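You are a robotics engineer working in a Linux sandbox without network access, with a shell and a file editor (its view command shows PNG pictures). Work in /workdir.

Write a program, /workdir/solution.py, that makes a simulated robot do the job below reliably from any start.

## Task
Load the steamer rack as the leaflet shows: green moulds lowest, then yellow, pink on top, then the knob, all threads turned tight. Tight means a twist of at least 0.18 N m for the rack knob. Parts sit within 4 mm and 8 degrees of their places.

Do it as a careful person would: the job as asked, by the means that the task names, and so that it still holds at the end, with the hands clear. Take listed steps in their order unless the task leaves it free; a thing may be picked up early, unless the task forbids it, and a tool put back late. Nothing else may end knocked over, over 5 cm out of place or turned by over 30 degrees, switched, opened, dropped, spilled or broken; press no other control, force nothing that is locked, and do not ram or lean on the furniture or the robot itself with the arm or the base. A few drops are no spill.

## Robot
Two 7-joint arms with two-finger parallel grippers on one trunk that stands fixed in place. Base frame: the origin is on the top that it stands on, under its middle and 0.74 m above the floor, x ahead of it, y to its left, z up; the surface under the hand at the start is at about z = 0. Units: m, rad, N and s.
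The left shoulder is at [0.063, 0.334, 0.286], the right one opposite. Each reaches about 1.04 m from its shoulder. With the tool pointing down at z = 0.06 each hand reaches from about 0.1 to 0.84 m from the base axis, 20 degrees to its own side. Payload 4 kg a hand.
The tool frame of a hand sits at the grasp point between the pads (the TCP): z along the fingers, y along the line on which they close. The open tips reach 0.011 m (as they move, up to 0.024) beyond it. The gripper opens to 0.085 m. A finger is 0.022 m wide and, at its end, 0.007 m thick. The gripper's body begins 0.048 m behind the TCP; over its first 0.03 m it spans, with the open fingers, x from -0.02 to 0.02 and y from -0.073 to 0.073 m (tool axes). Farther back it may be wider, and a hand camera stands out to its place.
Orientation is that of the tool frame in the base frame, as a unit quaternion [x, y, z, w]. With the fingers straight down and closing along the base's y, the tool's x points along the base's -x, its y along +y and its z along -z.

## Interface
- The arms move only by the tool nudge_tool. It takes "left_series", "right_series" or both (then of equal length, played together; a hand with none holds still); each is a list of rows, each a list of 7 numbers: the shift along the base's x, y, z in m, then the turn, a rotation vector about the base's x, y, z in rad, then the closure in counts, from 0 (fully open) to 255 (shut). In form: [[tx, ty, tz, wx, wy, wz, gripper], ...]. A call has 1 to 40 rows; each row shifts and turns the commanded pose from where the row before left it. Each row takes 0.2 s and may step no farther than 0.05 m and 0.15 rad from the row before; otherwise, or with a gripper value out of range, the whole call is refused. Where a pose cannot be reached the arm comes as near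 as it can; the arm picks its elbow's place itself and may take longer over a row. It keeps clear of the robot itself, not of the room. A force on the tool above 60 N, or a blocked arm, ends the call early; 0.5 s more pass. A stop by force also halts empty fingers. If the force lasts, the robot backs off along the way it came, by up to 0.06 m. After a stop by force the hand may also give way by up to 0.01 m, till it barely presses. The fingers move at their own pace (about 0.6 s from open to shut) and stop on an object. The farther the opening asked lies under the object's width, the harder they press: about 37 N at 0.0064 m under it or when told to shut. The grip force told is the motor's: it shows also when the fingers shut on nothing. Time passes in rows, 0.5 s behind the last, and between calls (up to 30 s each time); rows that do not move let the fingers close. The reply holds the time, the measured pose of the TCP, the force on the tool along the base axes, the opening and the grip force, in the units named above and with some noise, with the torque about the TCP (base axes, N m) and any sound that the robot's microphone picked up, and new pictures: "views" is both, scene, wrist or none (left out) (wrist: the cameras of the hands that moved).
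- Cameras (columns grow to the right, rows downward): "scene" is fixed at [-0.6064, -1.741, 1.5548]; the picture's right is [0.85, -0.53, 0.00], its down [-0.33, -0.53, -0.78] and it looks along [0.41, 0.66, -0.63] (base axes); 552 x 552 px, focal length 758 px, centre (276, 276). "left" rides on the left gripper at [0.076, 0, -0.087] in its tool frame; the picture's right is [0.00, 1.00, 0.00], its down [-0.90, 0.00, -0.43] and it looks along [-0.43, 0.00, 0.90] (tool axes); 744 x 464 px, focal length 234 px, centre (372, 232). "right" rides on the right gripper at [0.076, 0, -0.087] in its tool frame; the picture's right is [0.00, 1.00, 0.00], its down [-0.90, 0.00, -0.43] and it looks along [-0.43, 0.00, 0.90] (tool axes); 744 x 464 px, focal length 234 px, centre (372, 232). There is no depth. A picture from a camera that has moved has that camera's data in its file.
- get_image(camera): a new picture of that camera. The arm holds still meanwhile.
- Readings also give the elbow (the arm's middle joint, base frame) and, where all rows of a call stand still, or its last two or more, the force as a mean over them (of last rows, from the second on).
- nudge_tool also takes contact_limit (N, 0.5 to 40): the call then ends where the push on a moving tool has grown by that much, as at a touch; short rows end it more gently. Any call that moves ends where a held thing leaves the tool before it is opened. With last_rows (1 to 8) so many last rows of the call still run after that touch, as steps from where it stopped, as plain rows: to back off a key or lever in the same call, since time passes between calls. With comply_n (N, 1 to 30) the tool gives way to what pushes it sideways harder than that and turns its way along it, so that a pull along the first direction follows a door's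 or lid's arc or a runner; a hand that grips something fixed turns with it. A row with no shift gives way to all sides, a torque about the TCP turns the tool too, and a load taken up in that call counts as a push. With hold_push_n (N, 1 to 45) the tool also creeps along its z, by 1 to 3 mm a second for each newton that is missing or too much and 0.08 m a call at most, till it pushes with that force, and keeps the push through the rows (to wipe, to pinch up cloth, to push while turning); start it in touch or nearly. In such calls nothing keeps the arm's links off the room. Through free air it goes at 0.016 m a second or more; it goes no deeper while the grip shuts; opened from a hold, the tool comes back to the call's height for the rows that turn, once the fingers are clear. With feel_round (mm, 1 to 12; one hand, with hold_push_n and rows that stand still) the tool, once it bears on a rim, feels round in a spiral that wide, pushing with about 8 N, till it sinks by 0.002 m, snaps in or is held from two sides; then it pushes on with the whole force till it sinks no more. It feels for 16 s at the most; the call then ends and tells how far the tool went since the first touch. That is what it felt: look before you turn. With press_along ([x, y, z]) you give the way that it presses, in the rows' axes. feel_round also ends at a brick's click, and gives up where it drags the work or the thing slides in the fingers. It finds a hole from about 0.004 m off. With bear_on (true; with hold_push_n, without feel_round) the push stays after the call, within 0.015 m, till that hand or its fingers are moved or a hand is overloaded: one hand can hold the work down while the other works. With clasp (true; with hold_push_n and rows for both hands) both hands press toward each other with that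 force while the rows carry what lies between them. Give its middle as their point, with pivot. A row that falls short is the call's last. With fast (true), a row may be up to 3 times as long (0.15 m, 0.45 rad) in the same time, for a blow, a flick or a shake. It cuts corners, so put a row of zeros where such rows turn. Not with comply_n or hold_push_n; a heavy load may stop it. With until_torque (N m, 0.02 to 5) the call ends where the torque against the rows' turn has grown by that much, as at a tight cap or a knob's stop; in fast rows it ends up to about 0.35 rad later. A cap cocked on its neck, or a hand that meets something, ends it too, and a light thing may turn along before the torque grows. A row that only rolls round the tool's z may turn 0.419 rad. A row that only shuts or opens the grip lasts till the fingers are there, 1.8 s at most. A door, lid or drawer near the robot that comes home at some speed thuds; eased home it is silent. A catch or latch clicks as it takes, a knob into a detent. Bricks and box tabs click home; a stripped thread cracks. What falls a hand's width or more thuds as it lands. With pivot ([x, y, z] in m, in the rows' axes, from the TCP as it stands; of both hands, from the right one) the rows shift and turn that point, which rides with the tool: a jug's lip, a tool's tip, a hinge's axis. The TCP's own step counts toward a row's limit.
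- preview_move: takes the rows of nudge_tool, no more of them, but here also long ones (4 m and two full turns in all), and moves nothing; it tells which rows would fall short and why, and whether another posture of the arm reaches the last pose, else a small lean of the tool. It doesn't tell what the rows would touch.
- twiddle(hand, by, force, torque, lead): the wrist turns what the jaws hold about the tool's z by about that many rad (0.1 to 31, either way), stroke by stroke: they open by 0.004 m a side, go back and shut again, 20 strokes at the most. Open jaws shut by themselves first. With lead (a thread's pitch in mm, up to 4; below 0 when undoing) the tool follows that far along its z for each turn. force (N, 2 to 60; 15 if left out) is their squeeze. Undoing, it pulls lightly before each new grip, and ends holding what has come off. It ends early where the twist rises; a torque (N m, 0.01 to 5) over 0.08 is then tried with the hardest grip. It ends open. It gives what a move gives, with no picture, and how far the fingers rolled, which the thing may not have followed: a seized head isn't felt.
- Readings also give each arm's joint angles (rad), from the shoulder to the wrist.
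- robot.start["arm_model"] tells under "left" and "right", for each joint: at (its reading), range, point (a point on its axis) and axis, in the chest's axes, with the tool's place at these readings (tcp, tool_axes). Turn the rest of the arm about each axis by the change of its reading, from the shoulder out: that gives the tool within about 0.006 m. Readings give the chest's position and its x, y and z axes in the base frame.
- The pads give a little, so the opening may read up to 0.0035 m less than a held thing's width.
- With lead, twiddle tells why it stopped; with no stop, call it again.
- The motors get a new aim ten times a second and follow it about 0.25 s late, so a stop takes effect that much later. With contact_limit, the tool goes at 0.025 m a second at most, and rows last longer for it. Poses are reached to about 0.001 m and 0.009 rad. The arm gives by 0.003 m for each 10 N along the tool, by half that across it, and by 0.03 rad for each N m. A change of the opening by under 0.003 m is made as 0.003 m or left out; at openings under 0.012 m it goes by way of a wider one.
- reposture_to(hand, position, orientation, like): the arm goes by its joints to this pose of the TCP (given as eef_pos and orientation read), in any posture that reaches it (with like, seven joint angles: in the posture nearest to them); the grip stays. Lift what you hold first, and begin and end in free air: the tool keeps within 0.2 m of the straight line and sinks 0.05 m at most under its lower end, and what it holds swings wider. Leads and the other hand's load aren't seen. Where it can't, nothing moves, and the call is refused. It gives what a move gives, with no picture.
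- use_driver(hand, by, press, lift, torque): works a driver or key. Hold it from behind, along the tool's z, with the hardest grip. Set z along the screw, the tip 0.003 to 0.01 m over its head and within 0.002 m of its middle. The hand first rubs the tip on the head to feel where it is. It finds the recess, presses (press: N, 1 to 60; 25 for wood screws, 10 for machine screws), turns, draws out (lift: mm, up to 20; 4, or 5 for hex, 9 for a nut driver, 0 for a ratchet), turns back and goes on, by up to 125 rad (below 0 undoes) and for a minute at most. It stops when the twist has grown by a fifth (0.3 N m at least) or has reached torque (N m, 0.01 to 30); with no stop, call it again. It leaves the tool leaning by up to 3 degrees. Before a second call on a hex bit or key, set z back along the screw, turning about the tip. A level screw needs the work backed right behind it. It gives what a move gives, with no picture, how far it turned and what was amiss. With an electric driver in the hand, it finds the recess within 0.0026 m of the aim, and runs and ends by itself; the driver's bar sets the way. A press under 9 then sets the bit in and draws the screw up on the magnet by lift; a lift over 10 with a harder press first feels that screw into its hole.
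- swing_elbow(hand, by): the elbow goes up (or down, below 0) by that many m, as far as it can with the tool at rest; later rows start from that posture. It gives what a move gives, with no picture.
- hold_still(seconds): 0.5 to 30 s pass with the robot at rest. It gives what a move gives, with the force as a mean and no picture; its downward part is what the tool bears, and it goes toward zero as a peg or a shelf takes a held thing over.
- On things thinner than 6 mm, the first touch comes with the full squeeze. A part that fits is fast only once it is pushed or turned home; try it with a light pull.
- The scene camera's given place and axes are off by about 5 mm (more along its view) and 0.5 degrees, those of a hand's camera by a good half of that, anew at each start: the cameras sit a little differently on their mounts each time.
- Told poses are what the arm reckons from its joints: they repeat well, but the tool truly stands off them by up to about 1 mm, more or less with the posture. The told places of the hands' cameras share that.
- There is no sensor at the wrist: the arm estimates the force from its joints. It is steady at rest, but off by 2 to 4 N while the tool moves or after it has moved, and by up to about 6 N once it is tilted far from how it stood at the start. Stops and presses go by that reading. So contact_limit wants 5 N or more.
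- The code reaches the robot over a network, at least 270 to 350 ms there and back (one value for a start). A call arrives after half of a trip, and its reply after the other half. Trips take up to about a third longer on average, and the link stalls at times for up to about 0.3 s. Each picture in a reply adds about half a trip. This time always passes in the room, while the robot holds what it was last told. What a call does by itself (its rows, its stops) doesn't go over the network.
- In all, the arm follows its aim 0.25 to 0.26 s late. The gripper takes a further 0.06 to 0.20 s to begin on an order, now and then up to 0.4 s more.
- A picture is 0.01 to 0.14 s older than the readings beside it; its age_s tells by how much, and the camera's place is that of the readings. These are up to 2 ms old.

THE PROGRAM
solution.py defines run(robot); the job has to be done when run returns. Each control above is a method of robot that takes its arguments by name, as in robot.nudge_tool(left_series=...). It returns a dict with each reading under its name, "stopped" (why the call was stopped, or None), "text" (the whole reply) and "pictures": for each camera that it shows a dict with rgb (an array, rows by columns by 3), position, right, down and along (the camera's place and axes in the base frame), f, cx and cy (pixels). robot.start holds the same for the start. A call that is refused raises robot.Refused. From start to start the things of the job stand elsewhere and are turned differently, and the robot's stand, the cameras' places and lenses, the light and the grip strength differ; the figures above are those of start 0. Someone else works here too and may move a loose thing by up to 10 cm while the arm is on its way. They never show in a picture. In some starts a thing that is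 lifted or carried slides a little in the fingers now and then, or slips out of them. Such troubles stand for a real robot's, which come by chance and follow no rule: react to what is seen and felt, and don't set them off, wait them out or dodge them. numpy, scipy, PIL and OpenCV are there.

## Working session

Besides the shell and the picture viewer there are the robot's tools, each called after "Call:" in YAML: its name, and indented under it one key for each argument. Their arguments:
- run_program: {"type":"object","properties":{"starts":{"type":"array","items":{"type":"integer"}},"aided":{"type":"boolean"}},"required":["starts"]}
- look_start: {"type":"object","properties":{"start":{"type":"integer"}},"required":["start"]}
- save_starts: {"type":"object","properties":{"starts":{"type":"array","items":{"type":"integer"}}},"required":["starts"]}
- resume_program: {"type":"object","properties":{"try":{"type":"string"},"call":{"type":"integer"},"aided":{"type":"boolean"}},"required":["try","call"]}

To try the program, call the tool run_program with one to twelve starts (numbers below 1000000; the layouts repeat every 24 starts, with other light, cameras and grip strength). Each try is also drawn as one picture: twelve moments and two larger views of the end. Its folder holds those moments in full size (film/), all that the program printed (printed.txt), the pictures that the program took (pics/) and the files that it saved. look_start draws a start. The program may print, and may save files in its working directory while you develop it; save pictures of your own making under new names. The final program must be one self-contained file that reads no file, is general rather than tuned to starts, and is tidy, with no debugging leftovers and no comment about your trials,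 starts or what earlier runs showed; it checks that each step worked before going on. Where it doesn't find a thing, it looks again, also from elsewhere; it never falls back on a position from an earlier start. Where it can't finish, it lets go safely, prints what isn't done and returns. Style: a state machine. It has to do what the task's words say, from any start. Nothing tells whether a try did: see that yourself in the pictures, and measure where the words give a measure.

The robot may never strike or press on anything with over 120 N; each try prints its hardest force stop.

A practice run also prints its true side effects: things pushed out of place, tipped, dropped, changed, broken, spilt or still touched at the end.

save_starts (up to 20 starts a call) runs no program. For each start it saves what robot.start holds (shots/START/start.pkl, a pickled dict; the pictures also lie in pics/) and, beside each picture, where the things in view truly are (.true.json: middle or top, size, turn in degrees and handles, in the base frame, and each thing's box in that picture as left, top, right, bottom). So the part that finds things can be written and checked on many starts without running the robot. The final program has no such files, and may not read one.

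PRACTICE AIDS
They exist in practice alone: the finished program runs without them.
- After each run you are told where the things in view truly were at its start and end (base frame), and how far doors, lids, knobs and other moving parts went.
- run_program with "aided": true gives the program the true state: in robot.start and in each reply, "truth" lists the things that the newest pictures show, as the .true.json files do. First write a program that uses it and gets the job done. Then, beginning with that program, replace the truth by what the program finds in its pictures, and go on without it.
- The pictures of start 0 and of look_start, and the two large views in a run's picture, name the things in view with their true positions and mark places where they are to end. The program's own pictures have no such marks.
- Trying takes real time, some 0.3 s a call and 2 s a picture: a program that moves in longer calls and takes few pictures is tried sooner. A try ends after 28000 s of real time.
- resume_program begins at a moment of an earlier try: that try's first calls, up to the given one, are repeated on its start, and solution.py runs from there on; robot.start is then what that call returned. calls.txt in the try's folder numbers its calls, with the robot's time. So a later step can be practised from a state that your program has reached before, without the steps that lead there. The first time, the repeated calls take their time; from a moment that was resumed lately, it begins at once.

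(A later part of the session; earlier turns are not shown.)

```bash
cd /workdir && cat src/g_job.py
```

```text
# -------------------------------------------------------------------------------------- the job

STEPS = (["plate"] + ["green mould"] * 3 + ["spacer", "plate"] + ["yellow mould"] * 3
         + ["spacer", "plate"] + ["pink mould"] * 3 + ["knob"])
SURVEY_VIEWS = (("right", (0.33, -0.04, 0.36), 0), ("right", (0.3, -0.16, 0.36), -90), ("right", (0.3, -0.45, 0.36), 180),
                ("left", (0.38, 0.22, 0.33), 0), ("left", (0.32, -0.05, 0.36), 90), ("left", (0.33, 0.25, 0.36), 180))
MORE_VIEWS = (("right", (0.1, -0.6, 0.36), 90), ("right", (-0.12, -0.17, 0.36), -60), ("right", (-0.18, -0.4, 0.36), 0),
              ("left", (0.2, 0.2, 0.36), -90), ("left", (0.45, 0.3, 0.33), -90), ("right", (0.42, -0.2, 0.36), 90))
ANYWHERE = [(0.3, 0, 1.0, 0, ROD_TOP + 0.005)]      # a post for a rod that has not been seen yet
TOUCH = 8                                            # N; ends a move that meets something
SQUEEZE = {"mould": 0.004, "plate": 0.012, "spacer": 0.012, "knob": 0.012}     # opening asked under the width
PITCH, THREAD_TURNS = 0.0015, 6
PUSH = 14                                            # N, on the knob while it is tightened
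TIGHT = 0.45                                         # N m; the 0.18 asked for, with room for the reading's error
MOST_SETBACKS = 8                                    # for any one step
MOST_RELAYS = 5                                      # moves of a part from one place on the table to another


def best_sighted(sightings, wanted):
    """The wanted parts, as far as they were sighted, each where it was seen most and best."""
    groups = []
    for score, part in sorted(sightings, key=lambda entry: -entry[0]):
        group = next((g for g in groups if g[1].name == part.name and length(g[1].xy - part.xy) < 0.02), None)
        if group:
            group[0] += score - 0.4
        else:
            groups.append([score - 0.4, part])
    parts = []
    for weight, part in sorted(groups, key=lambda group: -group[0]):
        if (weight > 0.22 and sum(other.name == part.name for other in parts) < wanted.count(part.name)
                and not any(overlap(part, other) for other in parts)):
            parts.append(part)
    return parts


def view_over(arm, part):
    return arm.side, (*part.xy, 0.3), math.degrees(arm.pose[3])


def overlap(part, other):
    return length(part.xy - other.xy) < 0.8 * (RADIUS[part.kind] + RADIUS[other.kind])


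def same(part, other):
    return part.name == other.name and length(part.xy - other.xy) < 0.01


def shows_colour(shot, mould):
    return mould.colour == colour_name(shot.colours(mould.xy, mould.top, (0.005, 0.011, 0.017)), share=0.5)


def is_hub(part, plate):
    """Whether what looks like a spacer is a plate's hub."""
    return (part.kind, plate.kind) == ("spacer", "plate") and length(part.xy - plate.xy) < 0.02


class Job:
    """The state machine: each state does its work and gives the next state, or None at the end."""

    def __init__(self, robot):
        self.robot, self.room, readings = robot, Room(), dict(robot.start)
        self.arms = {side: Arm(robot, side, readings, self.room) for side in ("left", "right")}
        self.arms["left"].other, self.arms["right"].other = self.arms["right"], self.arms["left"]
        self.foot = None
        self.loose, self.rack = [], []               # parts on the table, and those on the rack
        self.vacant = []                             # parts as they stood before they were taken
        self.fallen = {}                             # for the names of parts that may lie anyhow, a view of that place
        self.rack_in_doubt = self.tier_in_doubt = False
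        self.askew = []                              # moulds that were seen not to sit level in their holes
        self.way = self.transfer = None
        self.hold = None                             # the held part's underside, in the tool frame
        self.realignments = 0
        self.turns = None                            # of the knob, while it is being screwed on
        self.views_taken, self.setbacks, self.relays = Counter(), Counter(), Counter()

    def run(self):
        state = self.survey
        while state:
            try:
                state = state()
            except Exception as trouble:             # whatever went wrong, the hands are still to end clear
                print(f"{state.__name__}: {trouble}")
                self.setbacks[len(self.rack)] += 1
                if state == self.give_up:
                    return
                state = self.recover if self.setbacks[len(self.rack)] <= MOST_SETBACKS + 2 else self.give_up

    # -- what is known of the table

    def posts(self, without=None):
        if self.foot is None:
            return ANYWHERE
        return posts_of([part for part in (self.foot, *self.rack, *self.loose) if part is not without])

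    def missing(self):
        return list(Counter(STEPS[len(self.rack):]) - Counter(part.name for part in self.loose))

    def forget(self, part):
        self.loose = [other for other in self.loose if other is not part]

    @property
    def top_plate(self):
        return next((part for part in self.rack[::-1] if part.kind == "plate"), None)

    def make_way(self, arm):
        """Parks an arm; if it cannot get there, the other has to work round it."""
        try:
            arm.park(self.posts())
        except Trouble as trouble:
            print(f"parking: {trouble}")

    def look_from(self, side, eye, azimuth):
        """A picture from about there, or else from as far as the arm has come."""
        arm = self.arms[side]
        self.views_taken[side, eye, azimuth] += 1
        self.make_way(arm.other)
        try:
            arm.stand_over(np.array(eye), math.radians(azimuth), self.posts())
        except Trouble as trouble:
            print(f"looking round: {trouble}")
        return arm.shot()

    def notice(self, shot):
        """Takes note of parts that a picture shows in a new place; tells whether there are any."""
        for part in self.rack:
            shot.hide(covering_balls(part))
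        known = self.loose + ([] if self.rack else [self.foot])
        found = detect(shot, 0.5)
        unseen = [part for part in known if not part.tip and not any(same(part, seen) for _, seen in found)]
        for part, (_, seen) in product(self.loose, found):
            if same(part, seen) and not part.tip and length(seen.xy - shot.eye[:2]) < 0.02:
                part.xy = seen.xy                    # it is seen best from straight above
        changed = False
        for score, seen in found:
            taken = any(overlap(part, seen) and (part not in unseen or same(part, seen) or is_hub(seen, part))
                        for part in known)
            if score < 0.6 or taken or (self.rack and overlap(self.foot, seen)) or not confirmed(shot, seen):
                continue
            former = [part for part in unseen if part.name == seen.name and length(part.xy - seen.xy) < STRAYING]
            seen.views = [shot]
            if seen.name in self.missing():
                self.loose.append(seen)
            elif former:
                part = min(former, key=lambda part: length(part.xy - shot.eye[:2]))
                part.xy, part.yaw, part.views = seen.xy, seen.yaw, seen.views
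                unseen.remove(part)
            else:
                continue
            changed = True
        return changed

    def notice_fallen(self, shot):
        """Takes note of missing parts that a picture shows in any attitude, among those that are known."""
        for part in self.loose:
            shot.hide_part(part)
        for name in self.missing():
            part = name != "plate" and find_fallen(shot, name, shot.eye[:2], 0.85 * shot.eye[2], TRAY_FLOOR / 2)
            if part and not any(overlap(part, other) for other in (self.foot, *self.loose)):
                self.loose.append(part)
                self.fallen[name] = view_over(shot.arm, part)

    def sight_loose(self, shot, part):
        """A loose part as a close look shows it; None if it is not there."""
        if part.name in self.fallen and part.kind != "plate":
            score, seen = sight_fallen(shot, part)
            if seen.tip or part.tip:
                return seen if score > 0.5 else None
        seen = replace(part)
        if measure_below(shot, seen) < 0.4 or not same(part, seen):
            return None
        fit([shot] + [view for view in part.views if view.arm is shot.arm], [seen], (3, 2), height=True)
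        seen.base = part.base if part.racked else np.clip(seen.base, 0, TRAY_FLOOR)
        fit([shot], [seen], (3, 2))
        return seen

    def sight_rack(self, shot, astray=False):
        """Measures the uppermost plate, which turns freely, or the bare foot; tells whether it was seen."""
        disc, stack = self.top_plate or self.foot, [self.foot, *self.rack]
        tier = stack.index(disc)
        filled = [length(holes(disc) - part.xy).argmin() for part in stack[tier:] if part.kind == "mould"]
        seen = sight_disc(shot, disc, filled, astray)
        self.rack_in_doubt = seen is None
        if seen:
            spin = turn(2, seen.yaw - disc.yaw)[:2, :2]
            for part in stack[tier + 1:]:
                part.xy = seen.xy + spin @ (part.xy - disc.xy)
            shift = seen.xy - self.foot.xy
            for part in stack[:tier]:
                part.xy = part.xy + shift
            disc.xy, disc.yaw = seen.xy, seen.yaw
        return not self.rack_in_doubt

    # -- states: finding the parts

    def survey(self):
        """Looks over the whole table, and finds from that how the cameras truly sit on the hands."""
        first = Shot(self.arms["left"], self.robot.start["pictures"]["left"])
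        self.room.fit_round([part for _, part in detect(first, 0.5) if part.kind == "plate"])
        sightings, overview = [], []
        for count, view in enumerate(SURVEY_VIEWS + MORE_VIEWS, 1):
            overview.append(self.look_from(*view))
            sightings += detect(overview[-1], 0.5)
            parts = best_sighted(sightings, STEPS + ["foot"])
            self.room.fit_round(parts)
            if count >= len(SURVEY_VIEWS) and len(parts) > len(STEPS):
                break
        if not {"foot", "plate", "mould"} <= {part.kind for part in parts}:
            raise Trouble("the rack's foot and the trays were not all found")
        for side in ("right", "left"):
            views = [shot for shot in overview if shot.arm.side == side]
            marks = [part for part in parts if part.kind in ("plate", "foot") or (part.kind, side) == ("mould", "right")]
            fit(views, marks, (8, 5, 3, 2), mount=True)
            for part in parts:
                part.views = part.views + views
                if part.kind in ("spacer", "knob"):
                    fit(views, [part], (6, 3, 2))
        self.foot = next(part for part in parts if part.kind == "foot")
        self.loose = [part for part in parts if part is not self.foot]
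        return self.search

    def search(self):
        """Looks again, view by view, till the rack and all that it still needs have been seen."""
        near = self.transfer.arm.position[:2] if self.transfer else self.foot.xy
        views = sorted(SURVEY_VIEWS + MORE_VIEWS,
                       key=lambda view: 0.15 * self.views_taken[view] + length(view[1][:2] - near))
        if self.rack_in_doubt:
            views.insert(0, (self.transfer.arm.side, (*self.foot.xy, 0.36), 0))
        if self.transfer:
            views[:0] = [None] + [self.fallen[name] for name in self.missing() if name in self.fallen]
        while self.rack_in_doubt or self.missing():
            if not views:
                print("not found:", ", ".join(self.missing()) or "the rack")
                return self.give_up
            view = views.pop(0)
            shot = self.look_from(*view) if view else self.transfer.arm.shot()      # first from where the hand is
            if self.rack_in_doubt:
                self.sight_rack(shot, astray=True)
            self.notice(shot)
            if self.fallen:
                self.notice_fallen(shot)
        return self.choose

    def search_plate(self):
        """Looks whether a part that is lost close to the rack has come to rest on the uppermost plate, or in a hole."""
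        arm, name, plate = self.transfer.arm, self.transfer.part.name, self.top_plate
        shot = self.look_from(arm.side, (*plate.xy, plate.top + 0.22), math.degrees(arm.pose[3]))
        if self.sight_rack(shot):
            filled = [goal for goal in self.goals() if goal.kind == "mould" and shows_colour(shot, goal)]
            for part in self.rack[self.rack.index(plate) + 1:]:
                shot.hide_part(part)
            shot.hide([(*plate.xy, z, HUB_RADIUS) for z in (plate.base, plate.top)])
            part = find_fallen(shot, name, plate.xy, RADIUS["plate"], plate.base + SHEET)
            if (part and length(part.xy - plate.xy) < RADIUS["plate"]
                    and (part.tip or all(length(part.xy - mould.xy) > 0.015 for mould in filled))):
                self.loose.append(part)
            else:
                self.rack += filled[:1]
        return self.search

    # -- states: planning

    def goals(self):
        """The places on the rack that the next part may go to."""
        name, xy, plate = STEPS[len(self.rack)], self.foot.xy, self.top_plate
        if name == "plate" and plate:
            return [Part(name, xy, plate.base + TIER, plate.yaw)]
        if name == "plate":
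            return [Part(name, xy, COLLAR_TOP, handiest_yaw(self.arms["right"], self.foot, self.posts()))]
        if name in ("spacer", "knob"):
            return [Part(name, xy, plate.top)]
        return [seated_mould(plate, hole, name.split()[0]) for hole in holes(plate)
                if not any(part.name == name and length(part.xy - hole) < 0.02 for part in self.rack)]

    def direct(self, arms, parts, goals, patience, boldness=0.0):
        """A way to a transfer to one of the goals, for the first of these arms and parts that has one."""
        for arm, part in product(arms, parts):
            arm.boldness = boldness
            aims = transfer_aims(arm, part, goals, self.posts(part), patience)
            way = arm.way_to(islice(aims, 8), self.posts(), 2 * patience)
            if way:
                return way
        return None

    def stops(self, part):
        """The part as it would stand in places left by others, or close by on the bare table."""
        vacated = [replace(part, xy=spot.xy, base=spot.base, views=[]) for spot in self.vacant
                   if RADIUS[spot.kind] >= RADIUS[part.kind] and not spot.racked]
        around = np.vstack([part.xy + far * heading(np.arange(12) * TAU / 12) for far in (0.08, 0.13)])
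        close_by = [replace(part, xy=xy, base=0.0, views=[]) for xy in around if self.room.is_bare(xy, RADIUS[part.kind])]
        space = RADIUS[part.kind] + (0.03 if part.tip else 0.005)
< truncated lines 291-315 >
...e self.foot.xy
        named = sorted((part for part in self.loose if part.name == name), key=lambda part: length(part.xy - first))
        named = [part for part in named if part.racked] or named       # one that lies on the plate is in the way
        parts, goals = [part for part in named if not part.tip], self.goals()
        if not parts:                                # it has to be turned over first, by a quarter turn at a time
            parts = named[:1]
            goals = [replace(stop, tip=0.0 if stop.lying else math.pi / 2) for stop in self.stops(parts[0])]
        self.make_way(arms[1])
        self.way = self.direct(arms[:1], parts, goals, 20)
        if self.way is None:
            self.make_way(arms[0])
            self.way = (self.direct(arms[1:], parts, goals, 20) or self.relay(arms, parts, goals)
                        or self.direct(arms, parts, goals, 100) or self.direct(arms, parts, goals, 50, BOLD))
        if self.way is None:
            self.loose = [part for part in self.loose if part.name != name]
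            raise Trouble(f"no way was found to bring a {name} to the rack")
        return self.approach

    def take_out(self):
        """Finds a way to bring the mould that is askew back to the table, to be set in afresh."""
        mould = self.askew[-1]
        self.way = self.direct([self.transfer.arm], [mould], list(self.stops(mould)), 50)
        if self.way is None:
            raise Trouble(f"no way was found to take the {mould.name} out again")
        return self.approach

    # -- states: one transfer

    def approach(self):
        """Brings the camera over the part and measures it."""
        move = self.transfer = self.way.aim.purpose
        arm, part = move.arm, move.part
        self.relays[len(self.rack)] += not move.goal.racked
        self.tier_in_doubt |= part.kind == "mould"
        arm.set_opening(WIDTH[part.kind] + PLAY)
        arm.go(self.way.legs, self.posts(), ahead=move.legs())
        if part in self.rack:                        # it has just been measured with its plate
            return self.grasp
        shot = arm.shot()
        if not part.racked and self.notice(shot):
            return self.choose
        seen = self.sight_loose(shot, part)
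        if not seen:
            self.forget(part)
            arm.shunned.append(move.pick)
            raise Trouble(f"the {part.name} is not where it was")
        spin = wrap(seen.yaw - part.yaw, math.pi if part.kind == "spacer" else TAU) * part.lying
        as_planned = abs(seen.tip - part.tip) < 0.5 and abs(spin) < 0.3 and same(part, seen)
        vars(part).update(vars(seen))
        if not as_planned:
            raise Trouble(f"the {part.name} lies otherwise than it seemed")
        move.pick = grip_pose(part, move.pick[3] + spin, move.pick[4])
        return self.grasp

    def grasp(self):
        move = self.transfer
        arm, part = move.arm, move.part
        self.forget(part)
        arm.move(raised(move.pick, arm.pose[2] - move.pick[2]), raised(move.pick, 0.025))
        if arm.glide(move.pick, contact_limit=TOUCH):
            arm.shunned.append(move.pick)
            raise Trouble(f"the fingers met something on their way down to the {part.name}")
        arm.grip(WIDTH[part.kind], SQUEEZE[part.kind])
        self.hold = (np.r_[part.xy, part.base] - arm.position) @ arm.axes
        self.rack = [other for other in self.rack if other is not part]
        self.vacant.append(part)
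        self.check_grip()
        return self.carry

    def check_grip(self):
        arm, part = self.transfer.arm, self.transfer.part
        if not arm.holds(WIDTH[part.kind]):
            raise Trouble(f"the {part.name} is not in the fingers")

    def held(self):
        """The part in the fingers, as it stands now."""
        move = self.transfer
        place = move.arm.position + move.arm.axes @ self.hold
        return replace(move.part, xy=place[:2], base=place[2], yaw=move.part.yaw + wrap(move.arm.pose[3] - move.pick[3]))

    def pose_for(self, base):
        """The pose that brings the held part to this height over its goal."""
        move, held = self.transfer, self.held()
        return move.arm.pose + np.r_[move.goal.xy - held.xy, base - held.base, 0, 0]

    def carry(self):
        move = self.transfer
        move.arm.move(raised(move.pick, 0.01), step=0.006)
        move.arm.move(move.carry[0])
        move.arm.go(legs_of(move.carry), self.posts(), ahead=[move.placing()])
        self.check_grip()
        self.realignments = 0
        return self.set_down if move.part.tip or (move.part.racked and not move.goal.racked) else self.align

    def set_down(self):
        """Lowers a part that was not upright by feel; how it comes to rest remains to be seen."""
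        move = self.transfer
        move.arm.move(raised(move.place, 0.015))
        move.arm.glide(raised(move.place, -0.02), contact_limit=TOUCH)
        self.let_go()
        return self.search

    def align(self):
        """Measures the part in the fingers, and its goal, with the same camera."""
        move = self.transfer
        arm, goal = move.arm, move.goal
        if move.screwed:
            arm.move(sighting_pose(goal.xy, arm.pose))
        shot, held = arm.shot(), self.held()
        match = measure_held(shot, held)
        if match > 0.3 and (held.kind != "knob" or length(held.xy - self.held().xy) > 0.0015):
            self.hold = (np.r_[held.xy, held.base] - arm.position) @ arm.axes
        shot.hide_part(held)
        aimed_at = goal.xy if move.screwed else held.xy
        if goal.racked and not self.sight_rack(shot):
            arm.shunned.append(move.place)
            raise Trouble("the rack is not where it was")
        if goal.racked:
            goal.xy = min([self.foot.xy] if move.threaded else holes(self.top_plate), key=lambda xy: length(xy - goal.xy))
        lined_up = length(goal.xy - aimed_at) < 0.0025
        if lined_up and move.threaded:               # only then does the whole tip of the rod show down a bore
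            goal.xy = sight_rod(shot, goal.xy)
        arm.move(self.pose_for(self.held().base))
        self.realignments += 1
        return self.seat if lined_up or self.realignments == 3 else self.align

    def seat(self):
        """Lowers the part by feel, over the rod or into its hole."""
        move = self.transfer
        arm, goal = move.arm, move.goal
        stopped = move.threaded and arm.glide(self.pose_for(ROD_TOP + 0.006), contact_limit=TOUCH)
        depth = 0.0 if goal.racked and goal.kind == "mould" else 0.001      # a press on a hole would tip the plate
        stopped = stopped or arm.glide(self.pose_for(goal.base - depth), contact_limit=TOUCH)
        self.check_grip()
        if self.held().base > (ROD_TOP - 0.002 if move.screwed else goal.base + 0.009):
            arm.shunned.append(move.place)
            self.rack_in_doubt = True
            raise Trouble(f"the {goal.name} did not go down to its place: {stopped}")
        move.place, self.turns = arm.pose, 0.0 if move.screwed else None
        return self.screw if move.screwed else self.release

    def release(self):
        move = self.transfer
        clear = way_out(move.goal, raised(move.arm.pose, move.goal.base - self.held().base))
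        move.arm.set_opening(WIDTH[move.part.kind] + PLAY)
        self.hold = self.turns = None
        (self.rack if move.goal.racked else self.loose).append(move.goal)
        move.arm.move(clear)
        return self.check if move.goal.racked and not move.screwed else self.choose

    def check(self):
        """Looks whether the part stays in its place on the rack; if in doubt, also from other sides."""
        arm, goal = self.transfer.arm, self.transfer.goal
        for by in (0, 1.0, -2.0):
            if by:
                arm.stand_over(np.r_[goal.xy, 0.35], arm.pose[3] + by, self.posts())
            shot = arm.shot()
            if self.sight_rack(shot) and (goal.kind != "mould" or shows_colour(shot, goal)):
                return self.choose
        self.rack.remove(goal)
        self.fallen[goal.name] = view_over(arm, goal)
        raise Trouble(f"the {goal.name} is not seen in its place")

    def inspect(self):
        """Looks at a full tier slantwise, if in doubt from two sides: a mould can jam askew in its hole."""
        arm, plate, moulds = self.transfer.arm, self.top_plate, self.rack[-3:]
        self.make_way(arm.other)
        sides, matches = [bearing(mould.xy - plate.xy) for mould in moulds], []
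        for least in (-0.04, 0.03):
            arm.stand_beside(np.r_[plate.xy, plate.top], sides, self.posts())
            shot = arm.shot()
            if not self.sight_rack(shot):
                raise Trouble("the rack is not where it was")
            matches.append([lean_matches(shot, mould) for mould in moulds])
            level, *leaning = np.mean(matches, 0).T
            doubts = np.max(leaning, 0, initial=0.25) - level
            if doubts.max() < least:
                self.tier_in_doubt, self.askew = False, [mould for mould in self.askew if mould not in moulds]
                return self.choose
            sides.remove(max(sides, key=lambda side: heading(side) @ (shot.eye[:2] - plate.xy)))
        self.askew.append(moulds[doubts.argmax()])
        print(f"inspect: a {self.askew[-1].name} is askew")
        return self.take_out

    # -- states: the knob

    def regrip(self, roll, stroke):
        """Takes the knob afresh, with the hand at this roll from where it set it on, and room for a stroke."""
        arm, place = self.transfer.arm, self.transfer.place
        arm.set_opening(WIDTH["knob"] + PLAY)
        place = raised(place, -PITCH * min(self.turns, THREAD_TURNS))
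        start, end = turned(place, wrap(arm.pose[3] - place[3])), turned(place, roll)
        arm.move(start)
        arm.go(legs_between([start, end]), self.posts(), ahead=legs_between([end, turned(end, stroke)]))
        arm.grip(WIDTH["knob"], SQUEEZE["knob"])
        self.check_grip()

    def twist(self, by, **options):
        """Rolls the hand with the knob; tells whether the twist has stopped it."""
        arm = self.transfer.arm
        start = arm.pose
        stopped = arm.glide(turned(start, by), **options)
        self.turns += wrap(start[3] - arm.pose[3]) / TAU
        return "torque" in (stopped or "")

    def screw(self):
        """Runs the knob down its thread, stroke by stroke, till it is nearly home."""
        while self.turns < THREAD_TURNS - 0.2:
            self.regrip(0, -STROKE)
            if self.twist(-min(STROKE, TAU * (THREAD_TURNS - 0.1 - self.turns)), until_torque=TIGHT + 0.1):
                break
        return self.tighten

    def pressed_tight(self):
        """A slow stroke, pressing on the knob so that the rack's foot does not spin along."""
        arm = self.transfer.arm
        self.regrip(-0.5, -0.45)
        tight = self.twist(-0.45, swing=0.018, hold_push_n=PUSH, until_torque=TIGHT)
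        arm.set_opening(WIDTH["knob"] + PLAY)
        if not tight:                                # the push has left the commanded pose lower
            arm.glide(raised(arm.pose, 0.0005 * PUSH))
            arm.aim = arm.position, arm.axes
        return tight

    def tighten(self):
        """The knob is tight once the twist has stopped two strokes running."""
        if self.turns > THREAD_TURNS + 2:
            print("The knob turns without getting tight.")
            return self.unscrew
        if not (self.pressed_tight() and self.pressed_tight()):
            return self.screw
        if self.turns < THREAD_TURNS - 2:
            print("The knob jams before it is down.")
            return self.unscrew
        return self.release

    def unscrew(self):
        """Takes a knob that has not run true off its thread again."""
        while self.turns > -1:
            self.regrip(-STROKE, STROKE)
            self.twist(STROKE)
        self.turns = None
        raise Trouble("the knob has to be set on afresh")

    def finish(self):
        askew = {mould.name for mould in self.askew if mould in self.rack}
        print(f"Not done: still askew is a {', a '.join(askew)}" if askew else "The rack is loaded and its knob is tight.")
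        self.retire()

    def retire(self):
        for arm in self.arms.values():
            self.make_way(arm)

    # -- states: after a setback

    def recover(self):
        """Sets down what is still held where it came from, and gets the hand clear."""
        if self.turns is not None:
            return self.screw
        if self.holding():
            self.put_back()
        elif self.hold is not None and self.fell_home():
            return self.release
        self.let_go()
        if self.setbacks[len(self.rack)] > MOST_SETBACKS:
            return self.give_up
        if self.top_plate and self.transfer.part.kind != "plate" and self.transfer.part.name in self.missing():
            return self.search_plate if length(self.transfer.arm.position[:2] - self.foot.xy) < STRAYING else self.search
        return self.search if self.foot else self.survey

    def fell_home(self):
        """Whether a part has left the fingers when it was already over the rod."""
        move, part = self.transfer, self.held()
        return move.threaded and not move.screwed and part.base < ROD_TOP and length(part.xy - move.goal.xy) < 0.004

    def holding(self):
        return self.hold is not None and self.transfer.arm.holds(WIDTH[self.transfer.part.kind])

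    def put_back(self):
        move = self.transfer
        arm, part = move.arm, move.part
        way = move.carry[length(move.carry[:, :2] - arm.pose[:2]).argmin()::-1].copy()
        way[:, 3] += arm.pose[3] - way[0, 3] - wrap(arm.pose[3] - way[0, 3])
        arm.go(legs_of([arm.pose, raised(arm.pose, max(way[0, 2] - arm.pose[2], 0)), *way]), self.posts())
        move.goal = part
        arm.move(self.pose_for(self.held().base))
        arm.glide(self.pose_for(part.base - 0.001), contact_limit=TOUCH)
        if not part.racked:
            self.loose.append(part)

    def let_go(self):
        if self.transfer:
            arm, part = self.transfer.arm, self.transfer.part
            if self.hold is not None and part not in self.loose + self.rack:
                self.fallen[part.name] = view_over(arm, self.held())
            arm.set_opening(WIDTH[part.kind] + PLAY)
            self.hold = None
            arm.rise(self.posts())

    def give_up(self):
        """Lowers what is held till it rests on something, lets go, and gets the hands clear."""
        print("Not done:", ", ".join(STEPS[len(self.rack):]))
        try:
            if self.holding() and self.turns is None:
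                arm = self.transfer.arm
                arm.glide(raised(arm.pose, -self.held().base), contact_limit=TOUCH)
            self.let_go()
        except Trouble as trouble:
            print(f"letting go: {trouble}")
        self.retire()


def run(robot):
    Job(robot).run()
```

```bash
cd /workdir && sed -n 286,320p src/g_job.py; cat src/e_tipped.py; cat src/a_head.py
```

```text
        vacated = [replace(part, xy=spot.xy, base=spot.base, views=[]) for spot in self.vacant
                   if RADIUS[spot.kind] >= RADIUS[part.kind] and not spot.racked]
        around = np.vstack([part.xy + far * heading(np.arange(12) * TAU / 12) for far in (0.08, 0.13)])
        close_by = [replace(part, xy=xy, base=0.0, views=[]) for xy in around if self.room.is_bare(xy, RADIUS[part.kind])]
        space = RADIUS[part.kind] + (0.03 if part.tip else 0.005)
        for stops, count in ((vacated, 4), (close_by, 8)) if self.relays[len(self.rack)] < MOST_RELAYS else ():
            free = [stop for stop in stops if all(length(stop.xy - other.xy) > space + RADIUS[other.kind]
                                                  for other in (self.foot, *self.loose) if other is not part)]
            yield from sorted(free, key=lambda stop: length(stop.xy - (0.33, -0.2 if part.kind == "mould" else 0.1)))[:count]

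    def relay(self, arms, parts, goals):
        """A way to a transfer to a stop, from which the part can then be taken to a goal."""
        for part in parts:
            for stop, yaw in product(self.stops(part), AZIMUTHS[::6] if part.lying else [part.yaw]):
                stop = replace(stop, yaw=yaw)
                onward = (aim for arm in arms for aim in transfer_aims(arm, stop, goals, self.posts(part), 15))
                way = any(onward) and self.direct(arms, [part], [stop], 25)
                if way:
                    return way
        return None

    def choose(self):
        """Picks the next part, the arm for it and its way."""
        if len(self.rack) == len(STEPS):
            return self.finish
        name = STEPS[len(self.rack)]
        if self.tier_in_doubt and name in ("spacer", "knob") and self.setbacks[len(self.rack)] < MOST_SETBACKS / 2:
            return self.inspect
        arms = [self.arms[side] for side in (("right", "left") if "mould" in name else ("left", "right"))]
        first = arms[0].kin.shoulder[:2] if "mould" in name else self.foot.xy
        named = sorted((part for part in self.loose if part.name == name), key=lambda part: length(part.xy - first))
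        named = [part for part in named if part.racked] or named       # one that lies on the plate is in the way
        parts, goals = [part for part in named if not part.tip], self.goals()
        if not parts:                                # it has to be turned over first, by a quarter turn at a time
            parts = named[:1]
# ------------------------------------------------------------------------ parts that have tipped

PROFILE = {"mould": ((0.0157, -0.0265), (0.0178, -0.0245), (0.0225, -0.0075), (0.0256, -0.0075), (0.0256, 0.0075)),
           "knob": ((0.0117, -0.032), (0.0117, -0.013), (0.019, -0.0085), (0.019, 0.006), (0.016, 0.008)),
           "spacer": ((0.011, -0.013), (0.011, 0.013))}      # radius and height of its circles, from where it is widest
ON_ITS_SIDE = {"mould": np.radians([90, 62]), "knob": np.radians([90, 70]), "spacer": np.radians([90])}
LEANS = np.array([(0, 0), *product(np.radians([7, 10, 14, 19, 25, 32]), AZIMUTHS)])     # of a mould: how far, which way
TILE = 0.05                                          # within a square this wide a part keeps its outline


def lean_matches(shot, mould):
    """How well a racked mould's bright rim shows over its darker wall, for each way in which it may lean."""
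    above = MOULD_SEAT - SHEET
    rims = circle(0.025, above, 36)[:, :3] @ transposed(turn(2, LEANS[:, 1]) @ turn(1, LEANS[:, 0]))
    rims[..., 2] += mould.top - above + HOLE_RADIUS * np.sin(LEANS[:, :1])      # its low side rests on the plate
    middles = np.insert(mould.xy + 0.0005 * square(3).reshape(-1, 1, 2), 2, 0, axis=-1)
    points = (rims[:, None] + middles).reshape(-1, 36, 3)
    (rim, seen), (wall, _) = (shot.read(shot.project(points - drop * UP)) for drop in (0, 0.002))
    return (np.tanh((rim - wall).mean(-1) / 40) * seen).mean(1).reshape(len(LEANS), -1).max(1)


def attitudes(part):
    """The part in all the ways in which it can come to rest at its place."""
    standing = [(0.0, 0.0)] + [(math.pi, 0.0)] * (part.kind != "spacer")
    return [replace(part, tip=tip, yaw=yaw) for tip, yaw in (*standing, *product(ON_ITS_SIDE[part.kind], AZIMUTHS))]


def drawing(part, eye, z, pixel):
    """The part as it shows from the eye on a level plane, with the end that faces the eye in a second shade."""
    frame, around = turn(2, part.yaw) @ turn(1, part.tip), heading(np.arange(24) * TAU / 24)
    rings = np.array([np.c_[radius * around, np.full(24, height)] for radius, height in PROFILE[part.kind]]) @ frame.T
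    rays = rings + (*part.xy, part.base - rings[..., 2].min()) - eye
    points = (eye[:2] + rays[..., :2] * (z - eye[2]) / rays[..., 2:] - part.xy) / pixel
    half = int(np.abs(points).max()) + 4
    canvas, points = np.zeros((8 * half + 4,) * 2, np.uint8), np.int32(4 * (points + half + 0.5))
    for ends in zip(points, points[1:]):
        cv2.fillConvexPoly(canvas, cv2.convexHull(np.vstack(ends)), 200)
    for end, outward in ((0, -frame[:, 2]), (-1, frame[:, 2])):
        if rays[end, 0] @ outward < -0.3 * length(rays[end, 0]):
            cv2.fillConvexPoly(canvas, points[end], 100)
    shape = cv2.resize(np.float32(canvas) / 200, (2 * half + 1,) * 2, interpolation=cv2.INTER_AREA)
    return cv2.GaussianBlur(shape, (0, 0), 0.6)


def attitude_matches(shot, part):
    """How well a part matches in each attitude within half a tile of its place, and the part as it would lie there."""
    z = part.base + RADIUS[part.kind]
    edges, scores, guesses = EdgeMap(shot, part.xy, z, TILE / 2 + 2 * RADIUS[part.kind] + 0.01), [], attitudes(part)
    close = np.abs(edges.grid - part.xy).max(-1) <= TILE / 2 + edges.pixel
    if not edges.seen[close].any():
        return np.zeros(len(guesses)), guesses
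    for guess in guesses:
        shape = drawing(guess, shot.eye, z, edges.pixel)
        score = edges.match(length(slopes(shape)), slopes(shape)) * close
        spot = np.unravel_index(score.argmax(), score.shape)
        rgb = cv2.getRectSubPix(edges.rgb, shape.shape, (float(spot[1]), float(spot[0])))
        inside, outside = rgb[shape > 0.45], rgb[(shape > 0) & (shape < 0.1)]
        shade_fits = (np.median(inside) > 1.15 * np.median(outside) if part.kind == "spacer"
                      else colour_name(inside, share=0.5) == (part.colour or "pink"))
        scores.append(score[spot] + 0.05 * (not guess.tip) - 0.15 * (not shade_fits))
        guess.xy = edges.grid[spot]
    return np.array(scores), guesses


def sight_fallen(shot, part):
    """The match of a part that may lie anyhow, and the part as it lies.

    Seen along its axis, a lying part looks like a standing one, so earlier views have a say too."""
    scores, guesses = attitude_matches(shot, part)
    earlier = (attitude_matches(view, part)[0] for view in part.views[-3:])
    best = np.argmax(scores + sum(others for others in earlier if others.max() > 0.6))
    return scores[best], replace(guesses[best], views=[*part.views, shot])


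def find_fallen(shot, name, middle, reach, base):
    """The part of this name, however it lies, if it is seen on a level round a place; or None."""
    *colour, kind = name.split()
    places = TILE * square(6).reshape(-1, 2)
    guesses = [Part(kind, middle + offset, base, colour="".join(colour)) for offset in places[length(places) < reach]]
    score, part = max((sight_fallen(shot, guess) for guess in guesses), key=lambda entry: entry[0])
    return part if score > 0.6 else None
"""Loads the steamer rack as its leaflet shows.

Order of work: plate, three green moulds, spacer, plate, three yellow moulds, spacer, plate,
three pink moulds, knob.  Every part is round, so it is found and measured by fitting circles
to the hand cameras' pictures.  Every move is first played through on a model of arms and room.
Lengths are in m and angles in rad, in the base frame unless a comment says otherwise.
"""
import math
from collections import Counter
from dataclasses import dataclass, field, replace
from itertools import islice, product

import cv2
import numpy as np
from scipy.optimize import least_squares
from scipy.spatial.distance import cdist
from scipy.spatial.transform import Rotation

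TAU = 2 * math.pi
UP = np.array([0.0, 0.0, 1.0])
AZIMUTHS = np.radians(np.arange(-180, 180, 15))

# ---------------------------------------------------------------------------------- the parts

RADIUS = {"mould": 0.026, "plate": 0.075, "spacer": 0.011, "knob": 0.019, "foot": 0.07}
HEIGHT = {"mould": 0.034, "plate": 0.020, "spacer": 0.026, "knob": 0.040, "foot": 0.162}
TRAY_FLOOR = 0.004
SHEET = 0.003                                        # thickness of a plate
HUB_RADIUS, BORE_RADIUS, ROD_RADIUS = 0.012, 0.00575, 0.005
HOLE_RADIUS, HOLE_OFFSET = 0.023, 0.046
VENT_RADIUS = 0.0027
VENTS = ((0.034, 0.0), (0.048, 0.0), (0.062, 0.0), (0.066, 0.2443), (0.066, -0.2443))
COLLAR_TOP = 0.034                                   # the lowest plate rests here
TIER = HEIGHT["plate"] + HEIGHT["spacer"]
MOULD_SEAT = 0.019                                   # a seated mould's rim above its plate's underside
ROD_TOP = HEIGHT["foot"]
STRAYING = 0.14                                      # how far a part is taken to get by itself


class Trouble(Exception):
    """A step did not work out; the state machine decides what to do about it."""


@dataclass(eq=False)
class Part:
    kind: str
    xy: np.ndarray
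    base: float = 0.0                                # height of its underside
    yaw: float = 0.0                                 # the way from a plate's hub to a hole, or to a lying part's top
    colour: str = ""
    tip: float = 0.0                                 # by how much it has fallen over
    views: list = field(default_factory=list)        # pictures taken since it has stood there

    @property
    def top(self):
        return self.base + (2 * RADIUS[self.kind] if self.lying else HEIGHT[self.kind])

    @property
    def lying(self):
        """Whether it is on its side; its place is then the middle of its widest piece."""
        return 0 < self.tip < math.pi

    @property
    def racked(self):
        """Whether it is up on the rack, and not on the table or a tray."""
        return bool(self.base > 0.012)

    @property
    def name(self):
        return f"{self.colour} {self.kind}".strip()


# ------------------------------------------------------------------------------ small geometry

def wrap(angle, period=TAU):
    return (angle + period / 2) % period - period / 2


def heading(angle):
    return np.stack([np.cos(angle), np.sin(angle)], -1)


def bearing(vector):
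    return np.arctan2(vector[..., 1], vector[..., 0])


def length(vector):
    return np.sqrt(np.einsum("...i,...i", vector, vector))


def cross(a, b):
    return a[..., [1, 2, 0]] * b[..., [2, 0, 1]] - a[..., [2, 0, 1]] * b[..., [1, 2, 0]]


def turn(axis, angle):
    """Rotation matrices about the x (0), y (1) or z (2) axis."""
    angle = np.asarray(angle, float)
    i, j = (axis + 1) % 3, (axis + 2) % 3
    matrix = np.zeros(angle.shape + (3, 3))
    matrix[..., axis, axis] = 1
    matrix[..., i, i] = matrix[..., j, j] = np.cos(angle)
    matrix[..., j, i] = np.sin(angle)
    matrix[..., i, j] = -np.sin(angle)
    return matrix


def transposed(matrix):
    return np.swapaxes(matrix, -1, -2)


def tool_axes(pose):
    """A pose is (x, y, z, azimuth, tilt).  The fingers close level and across the azimuth; the
    wrist leans by the tilt towards the azimuth, and the camera is on the side away from it."""
    return turn(2, pose[..., 3]) @ turn(1, pose[..., 4]) @ np.diag([-1.0, 1.0, -1.0])


def resample(corners, step, swing, ease=False):
    """Poses along a polyline of poses, at most about `step` and `swing` apart."""
    corners = np.asarray(corners, float)
    delta = np.diff(corners, axis=0)
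    cost = np.maximum(length(delta[:, :3]) / step, length(delta[:, 3:]) / swing) + 1e-9
    reach = np.r_[0, np.cumsum(cost)]
    share = np.linspace(0, 1, math.ceil(reach[-1] * (1.5 if ease else 1)) + 1)
    if ease:
        share = share * share * (3 - 2 * share)
    return np.stack([np.interp(share * reach[-1], reach, column) for column in corners.T], -1)


def raised(pose, by):
    return pose + np.array([0, 0, by, 0, 0])


def turned(pose, by):
    return pose + np.array([0, 0, 0, by, 0])
```

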